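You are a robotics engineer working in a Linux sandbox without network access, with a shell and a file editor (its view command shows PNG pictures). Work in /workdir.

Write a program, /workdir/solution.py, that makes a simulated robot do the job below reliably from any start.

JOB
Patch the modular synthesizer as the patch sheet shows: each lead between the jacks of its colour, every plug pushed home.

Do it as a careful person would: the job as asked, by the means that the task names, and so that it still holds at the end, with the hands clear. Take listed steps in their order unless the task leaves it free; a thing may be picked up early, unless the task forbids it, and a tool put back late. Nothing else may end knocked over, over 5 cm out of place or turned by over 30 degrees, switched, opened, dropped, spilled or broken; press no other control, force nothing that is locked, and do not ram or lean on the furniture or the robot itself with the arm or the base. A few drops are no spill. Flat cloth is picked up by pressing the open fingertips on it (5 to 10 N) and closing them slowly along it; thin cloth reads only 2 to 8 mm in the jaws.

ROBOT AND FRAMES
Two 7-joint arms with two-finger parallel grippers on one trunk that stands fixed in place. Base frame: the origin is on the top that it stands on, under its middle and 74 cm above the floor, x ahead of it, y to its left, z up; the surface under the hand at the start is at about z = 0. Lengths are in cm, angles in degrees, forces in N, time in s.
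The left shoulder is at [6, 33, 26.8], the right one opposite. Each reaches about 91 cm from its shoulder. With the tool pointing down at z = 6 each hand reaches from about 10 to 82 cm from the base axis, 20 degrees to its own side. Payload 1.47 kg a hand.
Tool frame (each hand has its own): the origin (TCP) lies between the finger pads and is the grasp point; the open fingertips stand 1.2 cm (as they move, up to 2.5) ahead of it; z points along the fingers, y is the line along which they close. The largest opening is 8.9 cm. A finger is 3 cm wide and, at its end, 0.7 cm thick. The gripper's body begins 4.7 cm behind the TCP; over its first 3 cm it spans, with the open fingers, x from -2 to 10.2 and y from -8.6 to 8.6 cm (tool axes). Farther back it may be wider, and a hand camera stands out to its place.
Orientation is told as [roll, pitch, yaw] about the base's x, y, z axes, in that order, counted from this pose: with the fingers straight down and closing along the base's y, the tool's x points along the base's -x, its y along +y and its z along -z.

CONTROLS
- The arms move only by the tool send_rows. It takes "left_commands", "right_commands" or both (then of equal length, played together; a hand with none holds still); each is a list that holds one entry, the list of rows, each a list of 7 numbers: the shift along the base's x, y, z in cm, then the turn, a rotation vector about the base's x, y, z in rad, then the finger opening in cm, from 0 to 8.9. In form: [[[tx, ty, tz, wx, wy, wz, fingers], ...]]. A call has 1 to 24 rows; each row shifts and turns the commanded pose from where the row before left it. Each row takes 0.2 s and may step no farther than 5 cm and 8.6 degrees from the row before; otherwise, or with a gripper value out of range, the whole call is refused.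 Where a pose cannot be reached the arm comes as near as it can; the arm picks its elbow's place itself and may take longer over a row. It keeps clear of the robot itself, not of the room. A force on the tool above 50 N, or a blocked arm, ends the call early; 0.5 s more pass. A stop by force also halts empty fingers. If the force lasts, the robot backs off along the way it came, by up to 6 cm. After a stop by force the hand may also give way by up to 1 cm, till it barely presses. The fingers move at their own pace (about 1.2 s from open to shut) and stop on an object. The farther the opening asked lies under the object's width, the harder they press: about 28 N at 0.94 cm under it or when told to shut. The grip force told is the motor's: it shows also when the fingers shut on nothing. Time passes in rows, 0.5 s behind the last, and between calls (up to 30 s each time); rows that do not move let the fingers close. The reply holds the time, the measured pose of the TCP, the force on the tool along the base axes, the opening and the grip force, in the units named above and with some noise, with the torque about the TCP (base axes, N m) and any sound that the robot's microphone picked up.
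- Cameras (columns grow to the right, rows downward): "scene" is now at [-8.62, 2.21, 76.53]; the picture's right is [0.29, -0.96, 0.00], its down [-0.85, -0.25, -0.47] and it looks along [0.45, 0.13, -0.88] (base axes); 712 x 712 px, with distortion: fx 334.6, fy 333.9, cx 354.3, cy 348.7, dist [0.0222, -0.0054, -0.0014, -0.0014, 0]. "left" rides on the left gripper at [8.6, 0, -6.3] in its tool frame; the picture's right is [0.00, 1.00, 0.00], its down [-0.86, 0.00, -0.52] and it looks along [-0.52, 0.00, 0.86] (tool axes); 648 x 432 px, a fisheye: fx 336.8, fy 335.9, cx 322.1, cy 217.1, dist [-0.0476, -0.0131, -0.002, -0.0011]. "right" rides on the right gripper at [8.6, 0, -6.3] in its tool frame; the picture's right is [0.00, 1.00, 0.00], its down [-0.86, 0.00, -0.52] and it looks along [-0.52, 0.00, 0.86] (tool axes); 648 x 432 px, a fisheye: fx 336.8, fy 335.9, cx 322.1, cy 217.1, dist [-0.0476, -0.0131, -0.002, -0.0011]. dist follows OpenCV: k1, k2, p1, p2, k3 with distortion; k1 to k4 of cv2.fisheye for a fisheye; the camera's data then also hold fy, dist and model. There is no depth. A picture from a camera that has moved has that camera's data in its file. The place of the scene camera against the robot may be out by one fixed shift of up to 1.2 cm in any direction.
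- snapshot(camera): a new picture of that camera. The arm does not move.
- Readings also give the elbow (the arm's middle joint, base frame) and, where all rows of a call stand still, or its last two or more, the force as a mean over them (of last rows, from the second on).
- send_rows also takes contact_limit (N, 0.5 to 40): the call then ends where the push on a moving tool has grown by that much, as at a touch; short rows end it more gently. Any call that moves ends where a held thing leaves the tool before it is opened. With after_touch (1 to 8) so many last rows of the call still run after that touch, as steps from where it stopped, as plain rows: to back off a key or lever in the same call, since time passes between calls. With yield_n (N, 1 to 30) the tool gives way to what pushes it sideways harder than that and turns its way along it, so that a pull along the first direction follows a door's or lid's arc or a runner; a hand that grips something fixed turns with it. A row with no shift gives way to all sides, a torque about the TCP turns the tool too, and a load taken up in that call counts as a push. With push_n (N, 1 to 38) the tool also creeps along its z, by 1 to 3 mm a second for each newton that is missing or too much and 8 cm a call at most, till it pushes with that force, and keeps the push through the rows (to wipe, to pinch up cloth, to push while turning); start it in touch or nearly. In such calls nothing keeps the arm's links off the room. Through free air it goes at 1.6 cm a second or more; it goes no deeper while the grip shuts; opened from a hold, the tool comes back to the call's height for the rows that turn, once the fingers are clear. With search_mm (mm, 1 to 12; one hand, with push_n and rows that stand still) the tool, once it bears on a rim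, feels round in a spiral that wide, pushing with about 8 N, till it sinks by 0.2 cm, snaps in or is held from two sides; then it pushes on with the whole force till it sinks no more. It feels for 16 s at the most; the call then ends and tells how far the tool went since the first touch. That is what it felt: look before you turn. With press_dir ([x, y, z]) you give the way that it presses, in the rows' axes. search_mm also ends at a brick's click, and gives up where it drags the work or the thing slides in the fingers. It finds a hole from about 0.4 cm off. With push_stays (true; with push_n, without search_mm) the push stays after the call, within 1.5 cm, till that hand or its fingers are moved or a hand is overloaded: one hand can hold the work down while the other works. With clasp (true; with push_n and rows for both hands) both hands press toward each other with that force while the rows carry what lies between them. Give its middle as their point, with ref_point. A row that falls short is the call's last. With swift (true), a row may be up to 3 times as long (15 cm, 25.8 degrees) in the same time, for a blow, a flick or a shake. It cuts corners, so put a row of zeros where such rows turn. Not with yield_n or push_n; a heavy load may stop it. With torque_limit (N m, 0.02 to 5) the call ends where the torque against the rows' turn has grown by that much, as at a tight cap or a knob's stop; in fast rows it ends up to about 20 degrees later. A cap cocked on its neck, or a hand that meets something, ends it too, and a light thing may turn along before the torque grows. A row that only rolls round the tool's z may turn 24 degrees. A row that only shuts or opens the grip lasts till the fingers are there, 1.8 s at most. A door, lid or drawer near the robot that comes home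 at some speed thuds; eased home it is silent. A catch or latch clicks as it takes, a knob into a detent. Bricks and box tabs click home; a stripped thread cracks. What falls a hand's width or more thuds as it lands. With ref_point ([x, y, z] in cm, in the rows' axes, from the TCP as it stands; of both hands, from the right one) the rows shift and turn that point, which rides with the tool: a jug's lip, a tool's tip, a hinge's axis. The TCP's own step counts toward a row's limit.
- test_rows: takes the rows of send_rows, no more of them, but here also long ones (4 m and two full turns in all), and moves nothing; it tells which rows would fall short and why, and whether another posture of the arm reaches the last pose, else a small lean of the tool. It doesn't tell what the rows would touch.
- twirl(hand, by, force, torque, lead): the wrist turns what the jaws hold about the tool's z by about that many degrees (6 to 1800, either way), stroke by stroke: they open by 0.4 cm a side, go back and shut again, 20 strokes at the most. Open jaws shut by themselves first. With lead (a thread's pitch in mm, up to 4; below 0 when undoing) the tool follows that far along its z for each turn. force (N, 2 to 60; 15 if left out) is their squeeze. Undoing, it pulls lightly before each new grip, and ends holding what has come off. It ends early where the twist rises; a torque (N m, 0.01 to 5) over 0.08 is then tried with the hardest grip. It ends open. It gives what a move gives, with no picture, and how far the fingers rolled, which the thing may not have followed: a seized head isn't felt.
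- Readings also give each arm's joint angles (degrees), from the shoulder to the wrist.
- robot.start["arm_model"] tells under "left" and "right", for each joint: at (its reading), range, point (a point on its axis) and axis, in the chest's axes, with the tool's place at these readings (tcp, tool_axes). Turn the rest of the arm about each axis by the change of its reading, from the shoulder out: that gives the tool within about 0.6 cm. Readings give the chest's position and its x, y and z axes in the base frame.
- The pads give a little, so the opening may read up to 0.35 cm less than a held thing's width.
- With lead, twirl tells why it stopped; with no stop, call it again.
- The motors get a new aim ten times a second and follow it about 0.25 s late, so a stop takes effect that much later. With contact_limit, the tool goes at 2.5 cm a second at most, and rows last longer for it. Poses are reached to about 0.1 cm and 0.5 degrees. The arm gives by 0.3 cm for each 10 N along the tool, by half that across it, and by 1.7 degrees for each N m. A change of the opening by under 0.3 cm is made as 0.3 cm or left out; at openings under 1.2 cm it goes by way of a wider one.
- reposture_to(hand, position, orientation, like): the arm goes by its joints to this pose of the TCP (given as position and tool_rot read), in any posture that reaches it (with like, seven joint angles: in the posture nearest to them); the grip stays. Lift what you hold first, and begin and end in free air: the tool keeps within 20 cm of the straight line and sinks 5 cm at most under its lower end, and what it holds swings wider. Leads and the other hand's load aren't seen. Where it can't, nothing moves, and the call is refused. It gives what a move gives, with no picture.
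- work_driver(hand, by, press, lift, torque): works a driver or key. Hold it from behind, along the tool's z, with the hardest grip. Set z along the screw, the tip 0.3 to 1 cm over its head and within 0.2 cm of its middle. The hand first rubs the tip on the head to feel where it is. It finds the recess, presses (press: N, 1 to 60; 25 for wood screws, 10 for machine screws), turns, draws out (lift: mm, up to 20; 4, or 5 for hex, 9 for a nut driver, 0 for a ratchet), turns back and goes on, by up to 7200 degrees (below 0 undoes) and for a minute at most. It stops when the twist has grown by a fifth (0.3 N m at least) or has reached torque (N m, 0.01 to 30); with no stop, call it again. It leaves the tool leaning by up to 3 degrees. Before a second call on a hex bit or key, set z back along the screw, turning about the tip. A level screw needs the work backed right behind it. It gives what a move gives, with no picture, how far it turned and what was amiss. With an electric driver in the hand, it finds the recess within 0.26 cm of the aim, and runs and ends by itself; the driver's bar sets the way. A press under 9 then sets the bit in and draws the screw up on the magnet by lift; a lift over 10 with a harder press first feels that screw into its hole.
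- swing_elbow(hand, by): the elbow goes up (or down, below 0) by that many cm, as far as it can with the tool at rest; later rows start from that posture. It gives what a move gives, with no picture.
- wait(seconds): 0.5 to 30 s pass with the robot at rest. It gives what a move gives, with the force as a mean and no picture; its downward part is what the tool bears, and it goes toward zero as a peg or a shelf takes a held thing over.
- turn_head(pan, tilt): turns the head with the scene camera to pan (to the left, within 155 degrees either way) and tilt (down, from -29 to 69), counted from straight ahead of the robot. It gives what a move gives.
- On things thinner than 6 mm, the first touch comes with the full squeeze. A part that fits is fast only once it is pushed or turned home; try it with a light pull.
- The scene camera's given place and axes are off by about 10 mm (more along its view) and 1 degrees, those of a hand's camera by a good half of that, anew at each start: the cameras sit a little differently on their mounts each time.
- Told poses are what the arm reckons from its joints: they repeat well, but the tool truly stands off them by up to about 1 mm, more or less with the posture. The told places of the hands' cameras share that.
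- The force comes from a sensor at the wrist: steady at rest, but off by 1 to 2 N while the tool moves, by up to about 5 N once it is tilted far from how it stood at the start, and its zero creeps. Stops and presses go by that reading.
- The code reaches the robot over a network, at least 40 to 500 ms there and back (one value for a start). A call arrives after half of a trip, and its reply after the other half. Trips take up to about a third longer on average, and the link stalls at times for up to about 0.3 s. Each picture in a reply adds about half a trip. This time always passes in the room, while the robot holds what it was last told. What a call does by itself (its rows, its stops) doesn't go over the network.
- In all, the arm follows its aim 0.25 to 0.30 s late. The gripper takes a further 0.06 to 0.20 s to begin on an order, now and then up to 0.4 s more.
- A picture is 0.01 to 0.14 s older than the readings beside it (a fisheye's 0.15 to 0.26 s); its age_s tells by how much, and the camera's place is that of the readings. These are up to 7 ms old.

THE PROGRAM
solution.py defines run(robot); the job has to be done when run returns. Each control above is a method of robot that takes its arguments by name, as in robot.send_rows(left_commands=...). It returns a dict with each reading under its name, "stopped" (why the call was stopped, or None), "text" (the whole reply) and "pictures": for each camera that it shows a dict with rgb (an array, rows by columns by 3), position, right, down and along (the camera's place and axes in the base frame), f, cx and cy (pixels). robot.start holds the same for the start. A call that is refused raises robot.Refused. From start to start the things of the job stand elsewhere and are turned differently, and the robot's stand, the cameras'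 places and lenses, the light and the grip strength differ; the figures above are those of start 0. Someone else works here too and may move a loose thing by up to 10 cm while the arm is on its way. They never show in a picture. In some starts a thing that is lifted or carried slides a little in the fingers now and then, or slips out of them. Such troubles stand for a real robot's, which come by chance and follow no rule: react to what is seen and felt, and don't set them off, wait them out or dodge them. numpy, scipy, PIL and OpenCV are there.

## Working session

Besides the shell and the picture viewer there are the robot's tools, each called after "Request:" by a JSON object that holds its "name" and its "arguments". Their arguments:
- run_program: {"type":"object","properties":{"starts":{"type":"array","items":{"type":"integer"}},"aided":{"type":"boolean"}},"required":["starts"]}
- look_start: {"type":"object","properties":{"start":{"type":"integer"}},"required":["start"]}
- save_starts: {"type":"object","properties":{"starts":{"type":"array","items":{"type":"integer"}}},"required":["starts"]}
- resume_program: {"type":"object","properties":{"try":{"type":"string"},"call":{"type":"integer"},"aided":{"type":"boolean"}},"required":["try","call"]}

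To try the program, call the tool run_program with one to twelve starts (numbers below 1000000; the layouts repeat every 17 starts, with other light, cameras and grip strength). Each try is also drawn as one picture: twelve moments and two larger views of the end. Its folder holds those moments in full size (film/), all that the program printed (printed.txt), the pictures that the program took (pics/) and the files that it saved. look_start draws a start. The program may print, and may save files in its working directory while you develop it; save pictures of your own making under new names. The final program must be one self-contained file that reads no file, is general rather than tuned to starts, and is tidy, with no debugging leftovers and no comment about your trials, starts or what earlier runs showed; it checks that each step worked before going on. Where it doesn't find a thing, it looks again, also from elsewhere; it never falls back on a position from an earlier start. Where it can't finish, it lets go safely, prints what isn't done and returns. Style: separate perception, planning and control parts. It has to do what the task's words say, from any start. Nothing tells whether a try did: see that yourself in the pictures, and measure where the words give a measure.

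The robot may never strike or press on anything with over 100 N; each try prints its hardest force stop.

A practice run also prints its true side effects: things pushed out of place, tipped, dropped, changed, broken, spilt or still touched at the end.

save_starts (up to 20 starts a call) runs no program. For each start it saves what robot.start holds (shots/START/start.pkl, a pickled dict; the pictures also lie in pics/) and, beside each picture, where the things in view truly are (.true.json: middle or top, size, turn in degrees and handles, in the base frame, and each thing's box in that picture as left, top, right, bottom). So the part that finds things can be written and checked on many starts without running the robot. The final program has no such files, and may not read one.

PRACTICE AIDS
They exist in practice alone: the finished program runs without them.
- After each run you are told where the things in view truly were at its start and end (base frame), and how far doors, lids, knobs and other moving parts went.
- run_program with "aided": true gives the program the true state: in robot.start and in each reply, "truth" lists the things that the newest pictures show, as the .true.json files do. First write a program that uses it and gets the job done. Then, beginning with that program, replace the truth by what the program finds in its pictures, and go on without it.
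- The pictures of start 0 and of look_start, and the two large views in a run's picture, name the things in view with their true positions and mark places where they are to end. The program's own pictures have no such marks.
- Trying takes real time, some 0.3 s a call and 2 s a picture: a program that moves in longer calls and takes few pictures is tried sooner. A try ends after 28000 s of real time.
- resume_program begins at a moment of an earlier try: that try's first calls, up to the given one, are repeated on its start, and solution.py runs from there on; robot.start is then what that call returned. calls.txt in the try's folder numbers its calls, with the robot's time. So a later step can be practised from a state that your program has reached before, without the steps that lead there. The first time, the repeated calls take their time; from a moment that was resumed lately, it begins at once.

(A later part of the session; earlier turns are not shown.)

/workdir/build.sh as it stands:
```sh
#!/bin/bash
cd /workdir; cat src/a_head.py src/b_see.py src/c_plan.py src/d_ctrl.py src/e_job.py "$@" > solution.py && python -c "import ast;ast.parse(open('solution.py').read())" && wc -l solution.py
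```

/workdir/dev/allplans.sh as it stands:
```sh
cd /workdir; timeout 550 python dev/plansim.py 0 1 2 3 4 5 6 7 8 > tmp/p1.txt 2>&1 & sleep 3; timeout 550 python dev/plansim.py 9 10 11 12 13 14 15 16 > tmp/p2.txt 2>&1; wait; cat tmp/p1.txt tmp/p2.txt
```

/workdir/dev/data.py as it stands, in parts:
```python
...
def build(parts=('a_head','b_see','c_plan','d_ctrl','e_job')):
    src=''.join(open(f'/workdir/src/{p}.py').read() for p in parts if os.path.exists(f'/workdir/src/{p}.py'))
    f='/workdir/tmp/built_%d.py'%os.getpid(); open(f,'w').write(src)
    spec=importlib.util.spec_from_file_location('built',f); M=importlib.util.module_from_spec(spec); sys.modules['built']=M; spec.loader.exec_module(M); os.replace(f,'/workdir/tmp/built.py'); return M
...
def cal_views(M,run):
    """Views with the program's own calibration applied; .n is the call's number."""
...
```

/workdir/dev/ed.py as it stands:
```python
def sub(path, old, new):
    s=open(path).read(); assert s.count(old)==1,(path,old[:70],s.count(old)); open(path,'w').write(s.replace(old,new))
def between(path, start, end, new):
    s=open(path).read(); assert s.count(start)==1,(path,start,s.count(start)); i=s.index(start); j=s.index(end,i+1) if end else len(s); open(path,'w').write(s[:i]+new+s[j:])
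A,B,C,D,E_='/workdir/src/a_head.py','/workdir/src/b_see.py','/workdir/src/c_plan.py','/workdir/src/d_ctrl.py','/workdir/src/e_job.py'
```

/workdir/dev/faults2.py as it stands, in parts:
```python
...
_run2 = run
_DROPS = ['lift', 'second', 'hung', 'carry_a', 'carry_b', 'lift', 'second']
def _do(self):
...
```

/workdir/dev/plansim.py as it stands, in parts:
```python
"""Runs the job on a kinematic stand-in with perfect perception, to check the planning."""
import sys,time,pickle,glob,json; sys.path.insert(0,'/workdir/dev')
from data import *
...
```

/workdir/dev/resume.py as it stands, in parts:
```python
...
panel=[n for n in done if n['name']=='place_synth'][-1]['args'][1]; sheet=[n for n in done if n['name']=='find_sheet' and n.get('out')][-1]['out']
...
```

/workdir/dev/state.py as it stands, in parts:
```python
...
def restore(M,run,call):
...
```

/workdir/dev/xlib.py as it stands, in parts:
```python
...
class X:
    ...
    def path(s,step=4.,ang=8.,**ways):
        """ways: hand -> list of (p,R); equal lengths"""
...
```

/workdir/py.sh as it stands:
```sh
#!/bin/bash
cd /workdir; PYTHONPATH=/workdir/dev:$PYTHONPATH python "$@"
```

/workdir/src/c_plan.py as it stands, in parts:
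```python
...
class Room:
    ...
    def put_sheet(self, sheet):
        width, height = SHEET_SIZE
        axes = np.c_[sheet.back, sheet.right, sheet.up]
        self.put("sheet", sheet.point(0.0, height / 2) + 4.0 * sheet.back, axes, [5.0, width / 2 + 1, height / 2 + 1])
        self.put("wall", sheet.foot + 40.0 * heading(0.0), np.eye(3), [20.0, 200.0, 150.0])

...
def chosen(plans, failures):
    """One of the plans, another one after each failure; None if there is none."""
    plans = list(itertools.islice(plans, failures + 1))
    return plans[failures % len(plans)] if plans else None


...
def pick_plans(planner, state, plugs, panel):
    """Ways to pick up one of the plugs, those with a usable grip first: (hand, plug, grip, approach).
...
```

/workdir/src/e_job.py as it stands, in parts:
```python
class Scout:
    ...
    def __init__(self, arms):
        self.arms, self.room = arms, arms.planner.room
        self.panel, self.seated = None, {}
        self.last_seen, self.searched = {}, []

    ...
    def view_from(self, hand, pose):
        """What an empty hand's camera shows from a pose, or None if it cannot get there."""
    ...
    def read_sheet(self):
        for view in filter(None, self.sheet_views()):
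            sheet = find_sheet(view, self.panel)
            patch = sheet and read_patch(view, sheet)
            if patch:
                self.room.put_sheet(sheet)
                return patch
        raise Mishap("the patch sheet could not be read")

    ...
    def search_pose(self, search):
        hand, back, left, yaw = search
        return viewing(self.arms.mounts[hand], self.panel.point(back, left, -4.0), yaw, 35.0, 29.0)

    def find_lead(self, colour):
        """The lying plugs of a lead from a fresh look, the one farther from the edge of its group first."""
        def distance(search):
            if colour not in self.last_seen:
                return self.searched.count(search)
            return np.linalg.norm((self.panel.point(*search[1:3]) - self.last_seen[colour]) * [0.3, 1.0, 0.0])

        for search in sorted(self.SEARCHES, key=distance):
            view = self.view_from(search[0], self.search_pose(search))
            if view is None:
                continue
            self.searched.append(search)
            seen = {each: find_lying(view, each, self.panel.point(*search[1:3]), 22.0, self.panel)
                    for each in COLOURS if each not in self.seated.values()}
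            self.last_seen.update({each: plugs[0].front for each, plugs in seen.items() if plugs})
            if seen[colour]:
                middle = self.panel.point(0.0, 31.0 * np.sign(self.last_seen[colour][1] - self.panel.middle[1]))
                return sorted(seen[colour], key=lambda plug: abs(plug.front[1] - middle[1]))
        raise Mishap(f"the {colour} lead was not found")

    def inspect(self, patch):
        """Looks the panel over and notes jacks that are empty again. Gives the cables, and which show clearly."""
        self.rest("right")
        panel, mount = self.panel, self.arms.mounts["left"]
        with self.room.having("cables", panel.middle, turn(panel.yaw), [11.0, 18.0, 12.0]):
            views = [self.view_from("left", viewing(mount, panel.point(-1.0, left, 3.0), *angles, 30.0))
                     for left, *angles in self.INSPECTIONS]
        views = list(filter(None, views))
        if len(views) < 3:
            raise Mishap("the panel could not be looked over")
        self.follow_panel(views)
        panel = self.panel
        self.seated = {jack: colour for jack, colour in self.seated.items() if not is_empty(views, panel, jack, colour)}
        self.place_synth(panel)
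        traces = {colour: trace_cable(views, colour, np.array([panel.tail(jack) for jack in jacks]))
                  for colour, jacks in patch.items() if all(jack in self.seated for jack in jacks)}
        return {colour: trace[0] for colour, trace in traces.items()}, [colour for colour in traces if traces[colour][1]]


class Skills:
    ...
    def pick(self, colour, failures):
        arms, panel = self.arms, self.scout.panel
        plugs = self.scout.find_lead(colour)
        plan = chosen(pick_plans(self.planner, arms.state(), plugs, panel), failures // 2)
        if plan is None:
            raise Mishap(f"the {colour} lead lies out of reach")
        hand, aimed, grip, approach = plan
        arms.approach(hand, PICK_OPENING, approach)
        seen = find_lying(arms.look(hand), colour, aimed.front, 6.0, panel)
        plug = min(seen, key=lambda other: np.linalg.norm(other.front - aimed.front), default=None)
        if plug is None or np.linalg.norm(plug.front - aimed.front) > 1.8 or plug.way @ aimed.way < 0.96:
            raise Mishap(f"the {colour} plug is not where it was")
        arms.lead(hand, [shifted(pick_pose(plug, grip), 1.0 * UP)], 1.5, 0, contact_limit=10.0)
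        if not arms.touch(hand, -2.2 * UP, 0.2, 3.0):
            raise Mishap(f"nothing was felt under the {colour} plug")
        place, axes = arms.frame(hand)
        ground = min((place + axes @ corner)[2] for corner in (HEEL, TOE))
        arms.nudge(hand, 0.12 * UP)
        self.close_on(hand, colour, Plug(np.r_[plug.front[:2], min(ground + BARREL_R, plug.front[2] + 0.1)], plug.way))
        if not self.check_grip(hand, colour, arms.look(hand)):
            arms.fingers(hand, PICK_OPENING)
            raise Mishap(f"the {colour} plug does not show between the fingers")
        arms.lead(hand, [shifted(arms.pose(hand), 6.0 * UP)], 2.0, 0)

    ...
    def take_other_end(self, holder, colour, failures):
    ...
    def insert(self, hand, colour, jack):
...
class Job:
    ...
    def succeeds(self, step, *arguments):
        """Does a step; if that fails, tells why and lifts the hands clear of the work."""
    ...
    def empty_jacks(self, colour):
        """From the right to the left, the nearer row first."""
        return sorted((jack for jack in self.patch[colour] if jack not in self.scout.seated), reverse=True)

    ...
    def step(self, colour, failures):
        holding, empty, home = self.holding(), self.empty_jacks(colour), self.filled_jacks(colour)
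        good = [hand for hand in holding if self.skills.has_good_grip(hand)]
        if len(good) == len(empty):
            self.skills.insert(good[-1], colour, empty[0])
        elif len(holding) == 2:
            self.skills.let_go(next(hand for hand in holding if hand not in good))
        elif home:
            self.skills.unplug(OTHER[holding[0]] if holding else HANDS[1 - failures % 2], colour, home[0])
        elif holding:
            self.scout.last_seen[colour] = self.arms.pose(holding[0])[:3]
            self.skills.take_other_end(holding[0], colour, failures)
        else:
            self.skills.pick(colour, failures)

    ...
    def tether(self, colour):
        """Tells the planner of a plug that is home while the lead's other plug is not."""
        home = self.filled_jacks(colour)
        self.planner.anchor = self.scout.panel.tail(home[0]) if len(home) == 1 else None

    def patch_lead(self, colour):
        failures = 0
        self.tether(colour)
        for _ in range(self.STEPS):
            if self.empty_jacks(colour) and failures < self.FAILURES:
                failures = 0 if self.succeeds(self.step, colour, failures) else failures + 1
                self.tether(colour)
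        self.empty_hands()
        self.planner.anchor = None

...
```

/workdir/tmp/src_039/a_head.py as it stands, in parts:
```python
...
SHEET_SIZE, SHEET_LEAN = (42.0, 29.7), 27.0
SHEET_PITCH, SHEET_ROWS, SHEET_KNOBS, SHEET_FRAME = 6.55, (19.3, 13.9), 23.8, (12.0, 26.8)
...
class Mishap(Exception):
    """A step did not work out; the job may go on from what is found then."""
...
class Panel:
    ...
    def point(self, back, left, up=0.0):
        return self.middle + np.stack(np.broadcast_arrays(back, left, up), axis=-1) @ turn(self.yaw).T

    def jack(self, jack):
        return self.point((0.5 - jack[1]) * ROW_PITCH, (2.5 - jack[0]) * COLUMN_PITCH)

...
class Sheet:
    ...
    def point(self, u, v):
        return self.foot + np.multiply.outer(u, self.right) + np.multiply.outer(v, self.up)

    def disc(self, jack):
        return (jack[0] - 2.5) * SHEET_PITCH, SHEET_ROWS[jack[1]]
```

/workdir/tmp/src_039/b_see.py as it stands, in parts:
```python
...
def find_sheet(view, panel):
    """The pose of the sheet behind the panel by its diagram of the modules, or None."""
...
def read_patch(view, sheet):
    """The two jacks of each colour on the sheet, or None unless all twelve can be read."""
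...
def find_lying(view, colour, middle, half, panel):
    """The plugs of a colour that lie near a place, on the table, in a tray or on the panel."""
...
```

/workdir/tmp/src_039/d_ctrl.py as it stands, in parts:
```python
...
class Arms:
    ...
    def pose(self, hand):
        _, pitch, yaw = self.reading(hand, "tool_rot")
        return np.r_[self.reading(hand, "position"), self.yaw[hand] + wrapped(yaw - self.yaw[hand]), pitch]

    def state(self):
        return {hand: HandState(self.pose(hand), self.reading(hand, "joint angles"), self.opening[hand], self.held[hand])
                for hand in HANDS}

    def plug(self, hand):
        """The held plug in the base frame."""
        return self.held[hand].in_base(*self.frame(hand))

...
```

View /workdir/tmp/m.png

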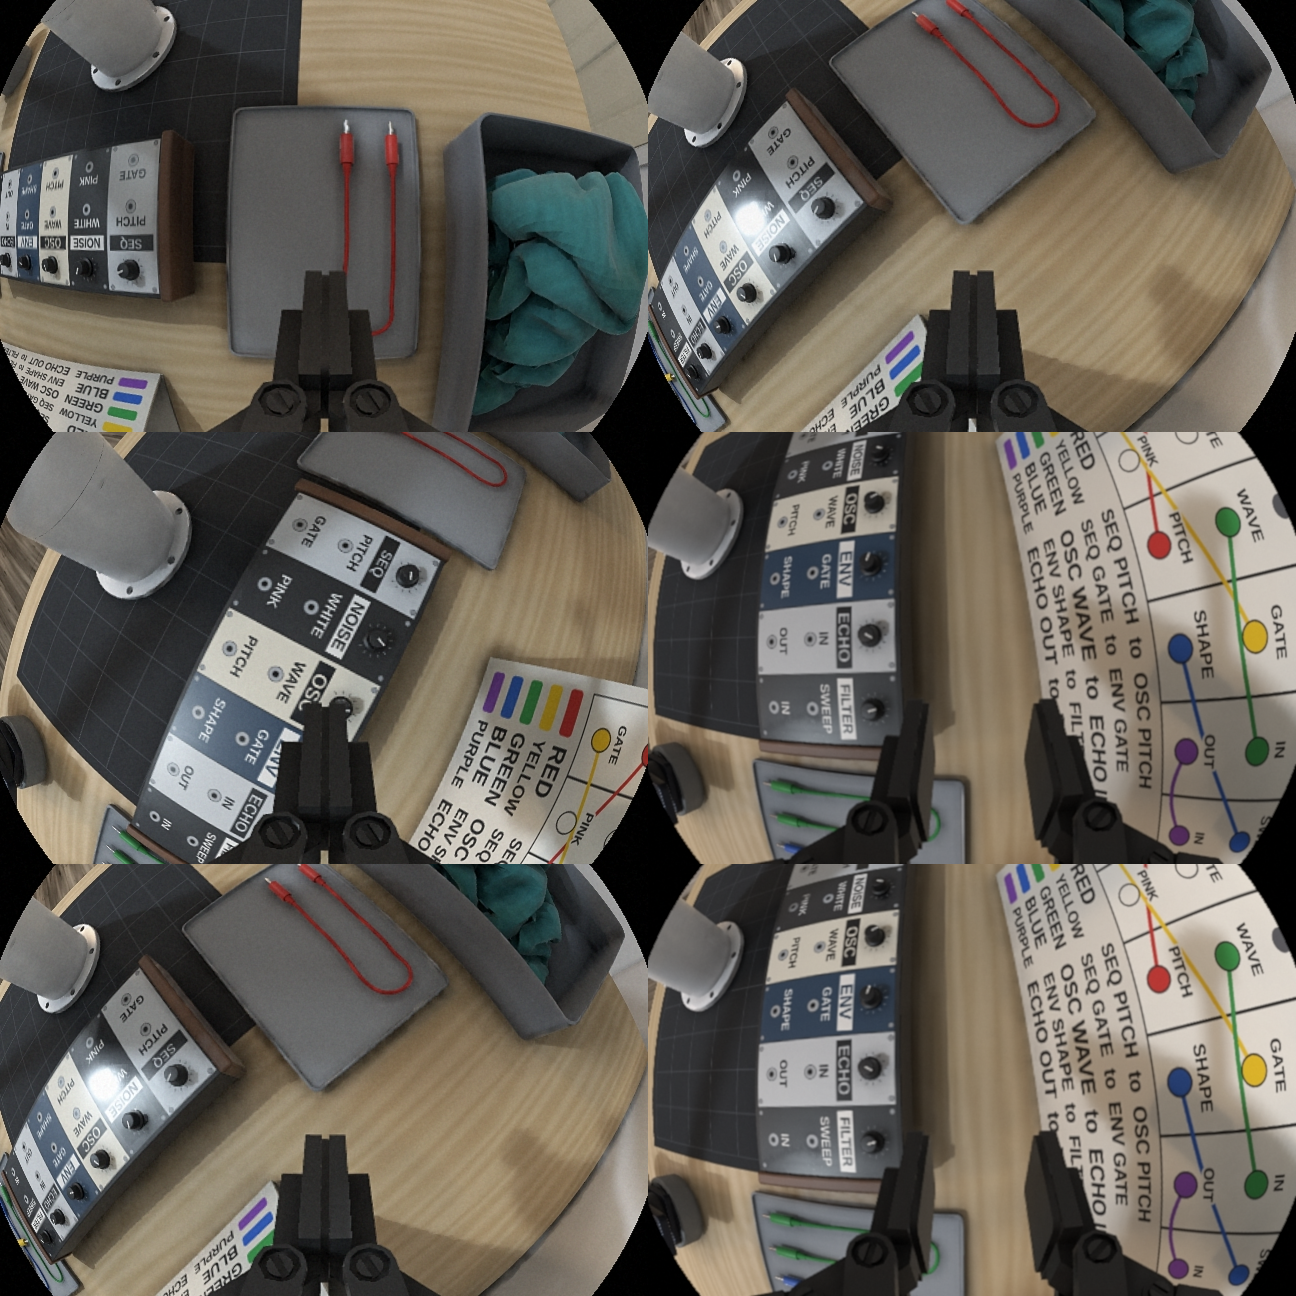

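```bash
cd /workdir; cat > tmp/edit_sheet.py <<'EOF'
import sys; sys.path.insert(0,'/workdir/dev')
from ed import *
sub(A,'''        return (jack[0] - 2.5) * SHEET_PITCH, SHEET_ROWS[jack[1]]
''','''        return (jack[0] - 2.5) * SHEET_PITCH, SHEET_ROWS[jack[1]]

    def hides(self, place, eye):
        """Whether the sheet stands between an eye and a place."""
        u, v, share = np.linalg.solve(np.c_[self.right, self.up, eye - place], eye - self.foot)
        return 0.0 < share < 1.0 and abs(u) < SHEET_SIZE[0] / 2 + 1.0 and v < SHEET_SIZE[1] + 1.0
''')
sub(E_,'''        self.panel, self.seated = None, {}
''','''        self.panel, self.sheet, self.seated = None, None, {}
''')
sub(E_,'''            sheet = find_sheet(view, self.panel)
            patch = sheet and read_patch(view, sheet)
            if patch:
                self.room.put_sheet(sheet)
''','''            self.sheet = find_sheet(view, self.panel)
            patch = self.sheet and read_patch(view, self.sheet)
            if patch:
                self.room.put_sheet(self.sheet)
''')
between(E_,'    def find_lead(self, colour):','    def inspect(self','''    def lying_plugs(self, view, colour, middle):
        """The plugs that lie about a place, without those that are only drawn on the sheet."""
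        return [plug for plug in find_lying(view, colour, middle, 22.0, self.panel)
                if not self.sheet.hides(plug.front, view.place)]

    def looks_at_lead(self, colour):
        """From each fresh look that shows a lead, its lying plugs: the one nearer the middle of its group first."""
        def distance(search):
            if colour not in self.last_seen:
                return self.searched.count(search)
            return np.linalg.norm((self.panel.point(*search[1:3]) - self.last_seen[colour]) * [0.3, 1.0, 0.0])

        for search in sorted(self.SEARCHES, key=distance):
            view = self.view_from(search[0], self.search_pose(search))
            if view is None:
                continue
            self.searched.append(search)
            seen = {each: self.lying_plugs(view, each, self.panel.point(*search[1:3]))
                    for each in COLOURS if each not in self.seated.values()}
            self.last_seen.update({each: plugs[0].front for each, plugs in seen.items() if plugs})
            if seen[colour]:
                middle = self.panel.point(0.0, 31.0 * np.sign(self.last_seen[colour][1] - self.panel.middle[1]))
                yield sorted(seen[colour], key=lambda plug: abs(plug.front[1] - middle[1]))

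''')
sub(E_,'''        plugs = self.scout.find_lead(colour)
        plan = chosen(pick_plans(self.planner, arms.state(), plugs, panel), failures // 2)
        if plan is None:
            raise Mishap(f"the {colour} lead lies out of reach")
''','''        plan = next(filter(None, (chosen(pick_plans(self.planner, arms.state(), plugs, panel), failures // 2)
                                  for plugs in self.scout.looks_at_lead(colour))), None)
        if plan is None:
            raise Mishap(f"no {colour} plug was found within reach")
''')
sub(E_,'''            self.scout.last_seen[colour] = self.arms.pose(holding[0])[:3]
            self.skills.take_other_end(holding[0], colour, failures)
''','''            self.skills.take_other_end(holding[0], colour, failures)
''')
sub(E_,'''            if self.empty_jacks(colour) and failures < self.FAILURES:
                failures = 0 if self.succeeds(self.step, colour, failures) else failures + 1
                self.tether(colour)
''','''            if not self.empty_jacks(colour) or failures == self.FAILURES:
                break
            holding = self.holding()
            failures = 0 if self.succeeds(self.step, colour, failures) else failures + 1
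            if holding:
                self.scout.last_seen[colour] = self.arms.pose(holding[0])[:3]
            self.tether(colour)
''')
EOF
python tmp/edit_sheet.py; grep -n "find_lead\|find_lying\|find_sheet" dev/*.py | head; sed -n 1,80p dev/plansim.py
```

```text
dev/hook.py:49:for _n in ('find_lying', 'find_hanging', 'triangulate', 'barrel_ends', 'modules_agree', 'stands_in', 'fit_panel', 'find_sheet', 'find_panel'):
dev/notes.py:12:    run=sys.argv[1]; skip=set('place_synth view_from rest sheet_views check_grip close_on confirm_panel find_lying find_sheet stands_in fit_panel fitted_to modules_agree has_good_grip peck feel_grip'.split())
dev/plansim.py:44:    M.find_panel=lambda v:panel; M.fit_panel=lambda v,p,m,jacks,least:(panel,m); M.find_sheet=lambda v,p:sheet; M.read_patch=lambda v,s:patch
dev/plansim.py:46:    M.find_lying=lambda v,c,m,h,p:[q for q in lying[c] if np.abs(q.front-m)[:2].max()<h and c not in f.scout.seated.values()]
dev/resume.py:13:panel=[n for n in done if n['name']=='place_synth'][-1]['args'][1]; sheet=[n for n in done if n['name']=='find_sheet' and n.get('out')][-1]['out']
dev/state.py:19:    job.planner.room.put_sheet(M.Sheet(*[n for n in done if n['name']=='find_sheet' and n.get('out')][-1]['out'][1:])); job.patch=PATCH
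"""Runs the job on a kinematic stand-in with perfect perception, to check the planning."""
import sys,time,pickle,glob,json; sys.path.insert(0,'/workdir/dev')
from data import *
from fake import Fake
M=build(); np.set_printoptions(precision=1,suppress=True,linewidth=200)
LAY=[(20.7,57.5,19.4,-1.9),(16.6,67.4,14.6,7.5),(15.6,67.5,12.7,8.2),(27.8,62.5,25.7,3.5),(15.7,57.5,15.1,-1.6),(15.7,62.5,15.7,3.5),(17.2,67.4,15.7,8.5),(19.8,62.5,20.7,3.5),(20.7,62.5,20.7,3.5),(25.7,62.5,26.1,2.4),(25.7,67.5,25.7,8.5),(20.9,67.3,20.2,7.8),(20.7,57.5,21.4,-2.2),(15.7,62.5,15.7,3.5),(20.6,67.5,20.6,8.5),(20.6,62.5,21.3,2.4),(20.7,62.5,22.5,2.5)]
PATCH={'red':[(0,0),(2,1)],'yellow':[(0,1),(3,0)],'green':[(2,0),(4,0)],'blue':[(3,1),(5,0)],'purple':[(4,1),(5,1)]}
class W(Fake):
    def send_rows(s,**kw):
        h=[h for h in M.HANDS if h+'_commands' in kw][0]; rows=kw[h+'_commands'][0]; stop=None
        if 'contact_limit' in kw:
            for r in rows:
                now=Fake.send_rows(s,**{h+'_commands':[[r]]}); s.t-=0.75; p,R=frame(now,h)
                if min((p+R@c)[2] for c in(M.HEEL,M.TOE))<(5.35 if s.scout.panel.carries(p+R@M.HEEL) and not s.arms.held[h] else 0.55): stop='touch'; break
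                if s.arms.held[h]:
                    tip=s.arms.held[h].in_base(p,R).tip; hole=min(np.linalg.norm((s.scout.panel.jack(j)-tip)[:2]) for j in M.JACKS)<0.3
                    if tip[2]<(4.9 if hole else 5.38): stop='touch'; break
            s.t+=0.75
        else: now=Fake.send_rows(s,**kw)
        for g in M.HANDS:
            if g+'_commands' in kw: now[g+'_gripper_width']=max(1.13,kw[g+'_commands'][0][-1][6])
            now[g+'_ft_force']=[0,0,0]
        now['stopped']=stop
        if s.arms.held[h] and s.arms.plug(h).tip[2]<3.95 and abs(s.arms.plug(h).way[2])>0.9: now['text']='heard: snap'
        s.q.append((now['left_joint angles'],now['right_joint angles']))
        return now
_LG,_PK=M.Skills.let_go,M.Skills.pick
def trial(k,seed=0,strict=True,dropped=False):
    rng=np.random.default_rng(k+100*seed); lx,ly,rx,ry=LAY[k]
    st=pickle.load(open(f'/workdir/shots/{k}/start.pkl','rb')); f=W(M,st); f.q=[]
    panel=M.Panel([max(17.5,min(lx,rx)+3.5+rng.uniform(-1.5,2)),ly-35.5+rng.uniform(-1,1),5.3],rng.uniform(-6,6))
    sheet=M.Sheet([panel.middle[0]+2.6+rng.uniform(17,22),panel.middle[1]+rng.uniform(-8,0),0],rng.uniform(-5,5))
    P=lambda x,y:M.Plug([x-1.1,y,1.05],-M.heading(rng.uniform(-6,6)))
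    lying={'red':[P(lx,ly),P(lx,ly-4)],'yellow':[P(lx,ly-8),P(lx,ly-12)],'green':[P(rx,ry),P(rx,ry-4)],'blue':[P(rx,ry-8),P(rx,ry-12)],'purple':[P(rx,ry-16),P(rx,ry-20)]}
    patch=PATCH
    if dropped:
        patch={c:PATCH[c] for c in rng.permutation(list(PATCH))[:1]}
        for c in patch:
            while True:
                a=panel.point(rng.uniform(-4,14),rng.uniform(-40,30)); b=a+rng.uniform(5,20)*M.heading(rng.uniform(0,360))
                if min(np.linalg.norm(q[:2]-[6,33]) for q in(a,b))>12 and min(a[0],b[0])>12: break
            lying[c]=[M.Plug([*q[:2],5.85 if panel.carries(q) else 1.05],M.heading(rng.uniform(0,360))) for q in(a,b)]
            print('  dropped',c,[(q.front,round(M.bearing(q.way))) for q in lying[c]])
    M.find_panel=lambda v:panel; M.fit_panel=lambda v,p,m,jacks,least:(panel,m); M.find_sheet=lambda v,p:sheet; M.read_patch=lambda v,s:patch
    M.neutral_gain=lambda v,p:np.ones(3)
    M.find_lying=lambda v,c,m,h,p:[q for q in lying[c] if np.abs(q.front-m)[:2].max()<h and c not in f.scout.seated.values()]
    def hanging(*a):
        h=max((h for h in M.HANDS if f.arms.held[h]),key=lambda h:f.arms.pose(h)[2]); p=f.arms.pose(h)
        if getattr(f,'kink',None) and f.kink[0]!=h:
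            way=np.sin(f.kink[1])*M.heading(p[3]+(128 if h=='left' else -155)+f.kink[2])-np.cos(f.kink[1])*M.UP
            return M.Plug(p[:3]+4.0*M.heading(p[3])-23*M.UP+5*way,way)
        return M.Plug(p[:3]+4.5*M.heading(p[3]+10)-30.4*M.UP,[0.05,0.03,-1])
    M.find_hanging=hanging; M.triangulate=hanging; M.barrel_ends=lambda *a:(0.,0.); M.modules_agree=lambda *a:True; M.stands_in=lambda *a:1.
    M.trace_cable=lambda v,c,t:(np.linspace(*t,31),False); M.refind_panel=lambda v,p:panel; M.is_empty=lambda *a:False
    init=M.Scout.__init__
    def let_go(self,hand): f.kink=(hand,np.radians(rng.uniform(25,50)),rng.uniform(-20,20)); _LG(self,hand)
    def pick(self,*a): f.kink=None; _PK(self,*a); print('   picked',[(h,round(g.slant)) for h,g in self.arms.held.items() if g]) if dropped else 0
    M.Skills.let_go,M.Skills.pick=let_go,pick
    def spy(self,arms): init(self,arms); f.scout=self; f.arms=arms
    M.Scout.__init__=spy; t=time.time(); M.print=lambda *a:(a[0]=='missing' or print('   ',*a),a[0]=='missing' or strict and (_ for _ in ()).throw(KeyboardInterrupt))
    try: M.run(f); res='ok'
    except KeyboardInterrupt: res='FAILED'
    except M.Mishap as e:
        import traceback; res='MISHAP %s %s'%(e,[x.name for x in traceback.extract_tb(e.__traceback__)][2:])
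    M.Scout.__init__=init
    print(k,panel.middle[:2],res,len(f.scout.seated),'t',round(f.t),'swings',getattr(f,'swings',0),'cpu',round(time.time()-t,1),flush=True)
    return f
if __name__=='__main__':
    if sys.argv[1]=='drop':
        for k in map(int,sys.argv[2:]): trial(k%17,k//17,False,True)
    else:
        for k in map(int,sys.argv[1:]): trial(k)
```

```bash
cd /workdir; sed -i 's|job.planner.room.put_sheet(M.Sheet(\*\[n for n in done if n\[.name.\]==.find_sheet. and n.get(.out.)\]\[-1\]\[.out.\]\[1:\]))|job.scout.sheet=M.Sheet(*[n for n in done if n["name"]=="find_sheet" and n.get("out")][-1]["out"][1:]); job.planner.room.put_sheet(job.scout.sheet)|' dev/state.py; grep -n sheet dev/state.py dev/resume.py | cut -c1-250
cat > tmp/t144.py <<'EOF'
from state import *
M=build(); job,log,notes=restore(M,'runs/040_start144',58); V,_,_=cal_views(M,'runs/040_start144')
for n in (58,71,48,51):
    v=V[n]; mid=job.scout.panel.point(15,-5) if v.cam=='right' else job.scout.panel.point(-1,30)
    for c in M.COLOURS: print(n,c,[p.front for p in M.find_lying(v,c,mid,22.,job.scout.panel)],[p.front for p in job.scout.lying_plugs(v,c,mid)])
EOF
./py.sh tmp/t144.py; OMP_NUM_THREADS=1 bash dev/allplans.sh
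```

```text
dev/state.py:19:    job.scout.sheet=M.Sheet(*[n for n in done if n["name"]=="find_sheet" and n.get("out")][-1]["out"][1:]); job.planner.room.put_sheet(job.scout.sheet); job.patch=PATCH
dev/resume.py:13:panel=[n for n in done if n['name']=='place_synth'][-1]['args'][1]; sheet=[n for n in done if n['name']=='find_sheet' and n.get('out')][-1]['out']
dev/resume.py:14:patch=[n for n in done if n['name']=='read_sheet'][-1]['out']; seated={}
dev/resume.py:22:data=pl(dict(start=st,held=last['held'],mounts=last['mounts'],gains=last['gains'],panel=panel,sheet=sheet,patch=patch,seated=seated,opening=opening))
dev/resume.py:31:    job.scout.seated.update(_DATA['seated']); job.scout.place_synth(Panel(*_DATA['panel'][1:])); job.planner.room.put_sheet(Sheet(*_DATA['sheet'][1:])); job.patch=_DATA['patch']
58 red [] []
58 yellow [array([58.6, 44.4,  1. ])] []
58 green [array([19.8,  3.7,  1.1])] [array([19.8,  3.7,  1.1])]
58 blue [] []
58 purple [] []
71 red [] []
71 yellow [array([62.6, 35.6,  1. ]), array([58.6, 44.9,  1. ])] []
71 green [array([19.7,  3.7,  1.1])] [array([19.7,  3.7,  1.1])]
71 blue [] []
71 purple [] []
48 red [array([19.4, 58.4,  1.1]), array([19.5, 62.4,  1. ])] [array([19.4, 58.4,  1.1]), array([19.5, 62.4,  1. ])]
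48 yellow [] []
48 green [] []
48 blue [] []
48 purple [] []
51 red [array([19.5, 58.5,  1. ])] [array([19.5, 58.5,  1. ])]
51 yellow [] []
51 green [] []
51 blue [] []
51 purple [] []
0 [23.6 21.5] ok 10 t 450 swings 2 cpu 10.6
1 [18.4 32.8] ok 10 t 452 swings 0 cpu 9.9
2 [17.5 31.6] ok 10 t 455 swings 0 cpu 9.9
3 [28.  26.5] ok 10 t 450 swings 0 cpu 8.3
4 [20.4 22. ] ok 10 t 452 swings 2 cpu 11.8
5 [20.5 27.6] ok 10 t 451 swings 0 cpu 8.9
6 [19.6 31.6] ok 10 t 452 swings 0 cpu 9.1
7 [24.  27.8] ok 10 t 445 swings 0 cpu 7.3
8 [23.8 28. ] ok 10 t 448 swings 0 cpu 7.9
9 [30.7 26.6] ok 10 t 449 swings 1 cpu 9.8
10 [31.  31.4] ok 10 t 449 swings 0 cpu 7.1
11 [22.6 31.8] ok 10 t 452 swings 0 cpu 9.2
12 [23.6 22.9] ok 10 t 448 swings 2 cpu 9.9
13 [20.7 27.7] ok 10 t 448 swings 1 cpu 8.7
14 [25.5 31.7] ok 10 t 454 swings 1 cpu 6.5
15 [25.  27.6] ok 10 t 444 swings 0 cpu 7.4
16 [24.7 26.9] ok 10 t 445 swings 0 cpu 7.5
```

```bash
cd /workdir; python - <<'EOF'
s=open('/workdir/dev/faults2.py').read()
s=s.replace("_DROPS = ['lift', 'second', 'hung', 'carry_a', 'carry_b', 'lift', 'second']","_DROPS = ['lift', 'lift', 'hung', 'lift', 'hung', 'lift', 'carry_a', 'panel']")
open('/workdir/dev/faults2.py','w').write(s)
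EOF
./build.sh dev/hook.py dev/faults2.py
```

```text
2102 solution.py
```

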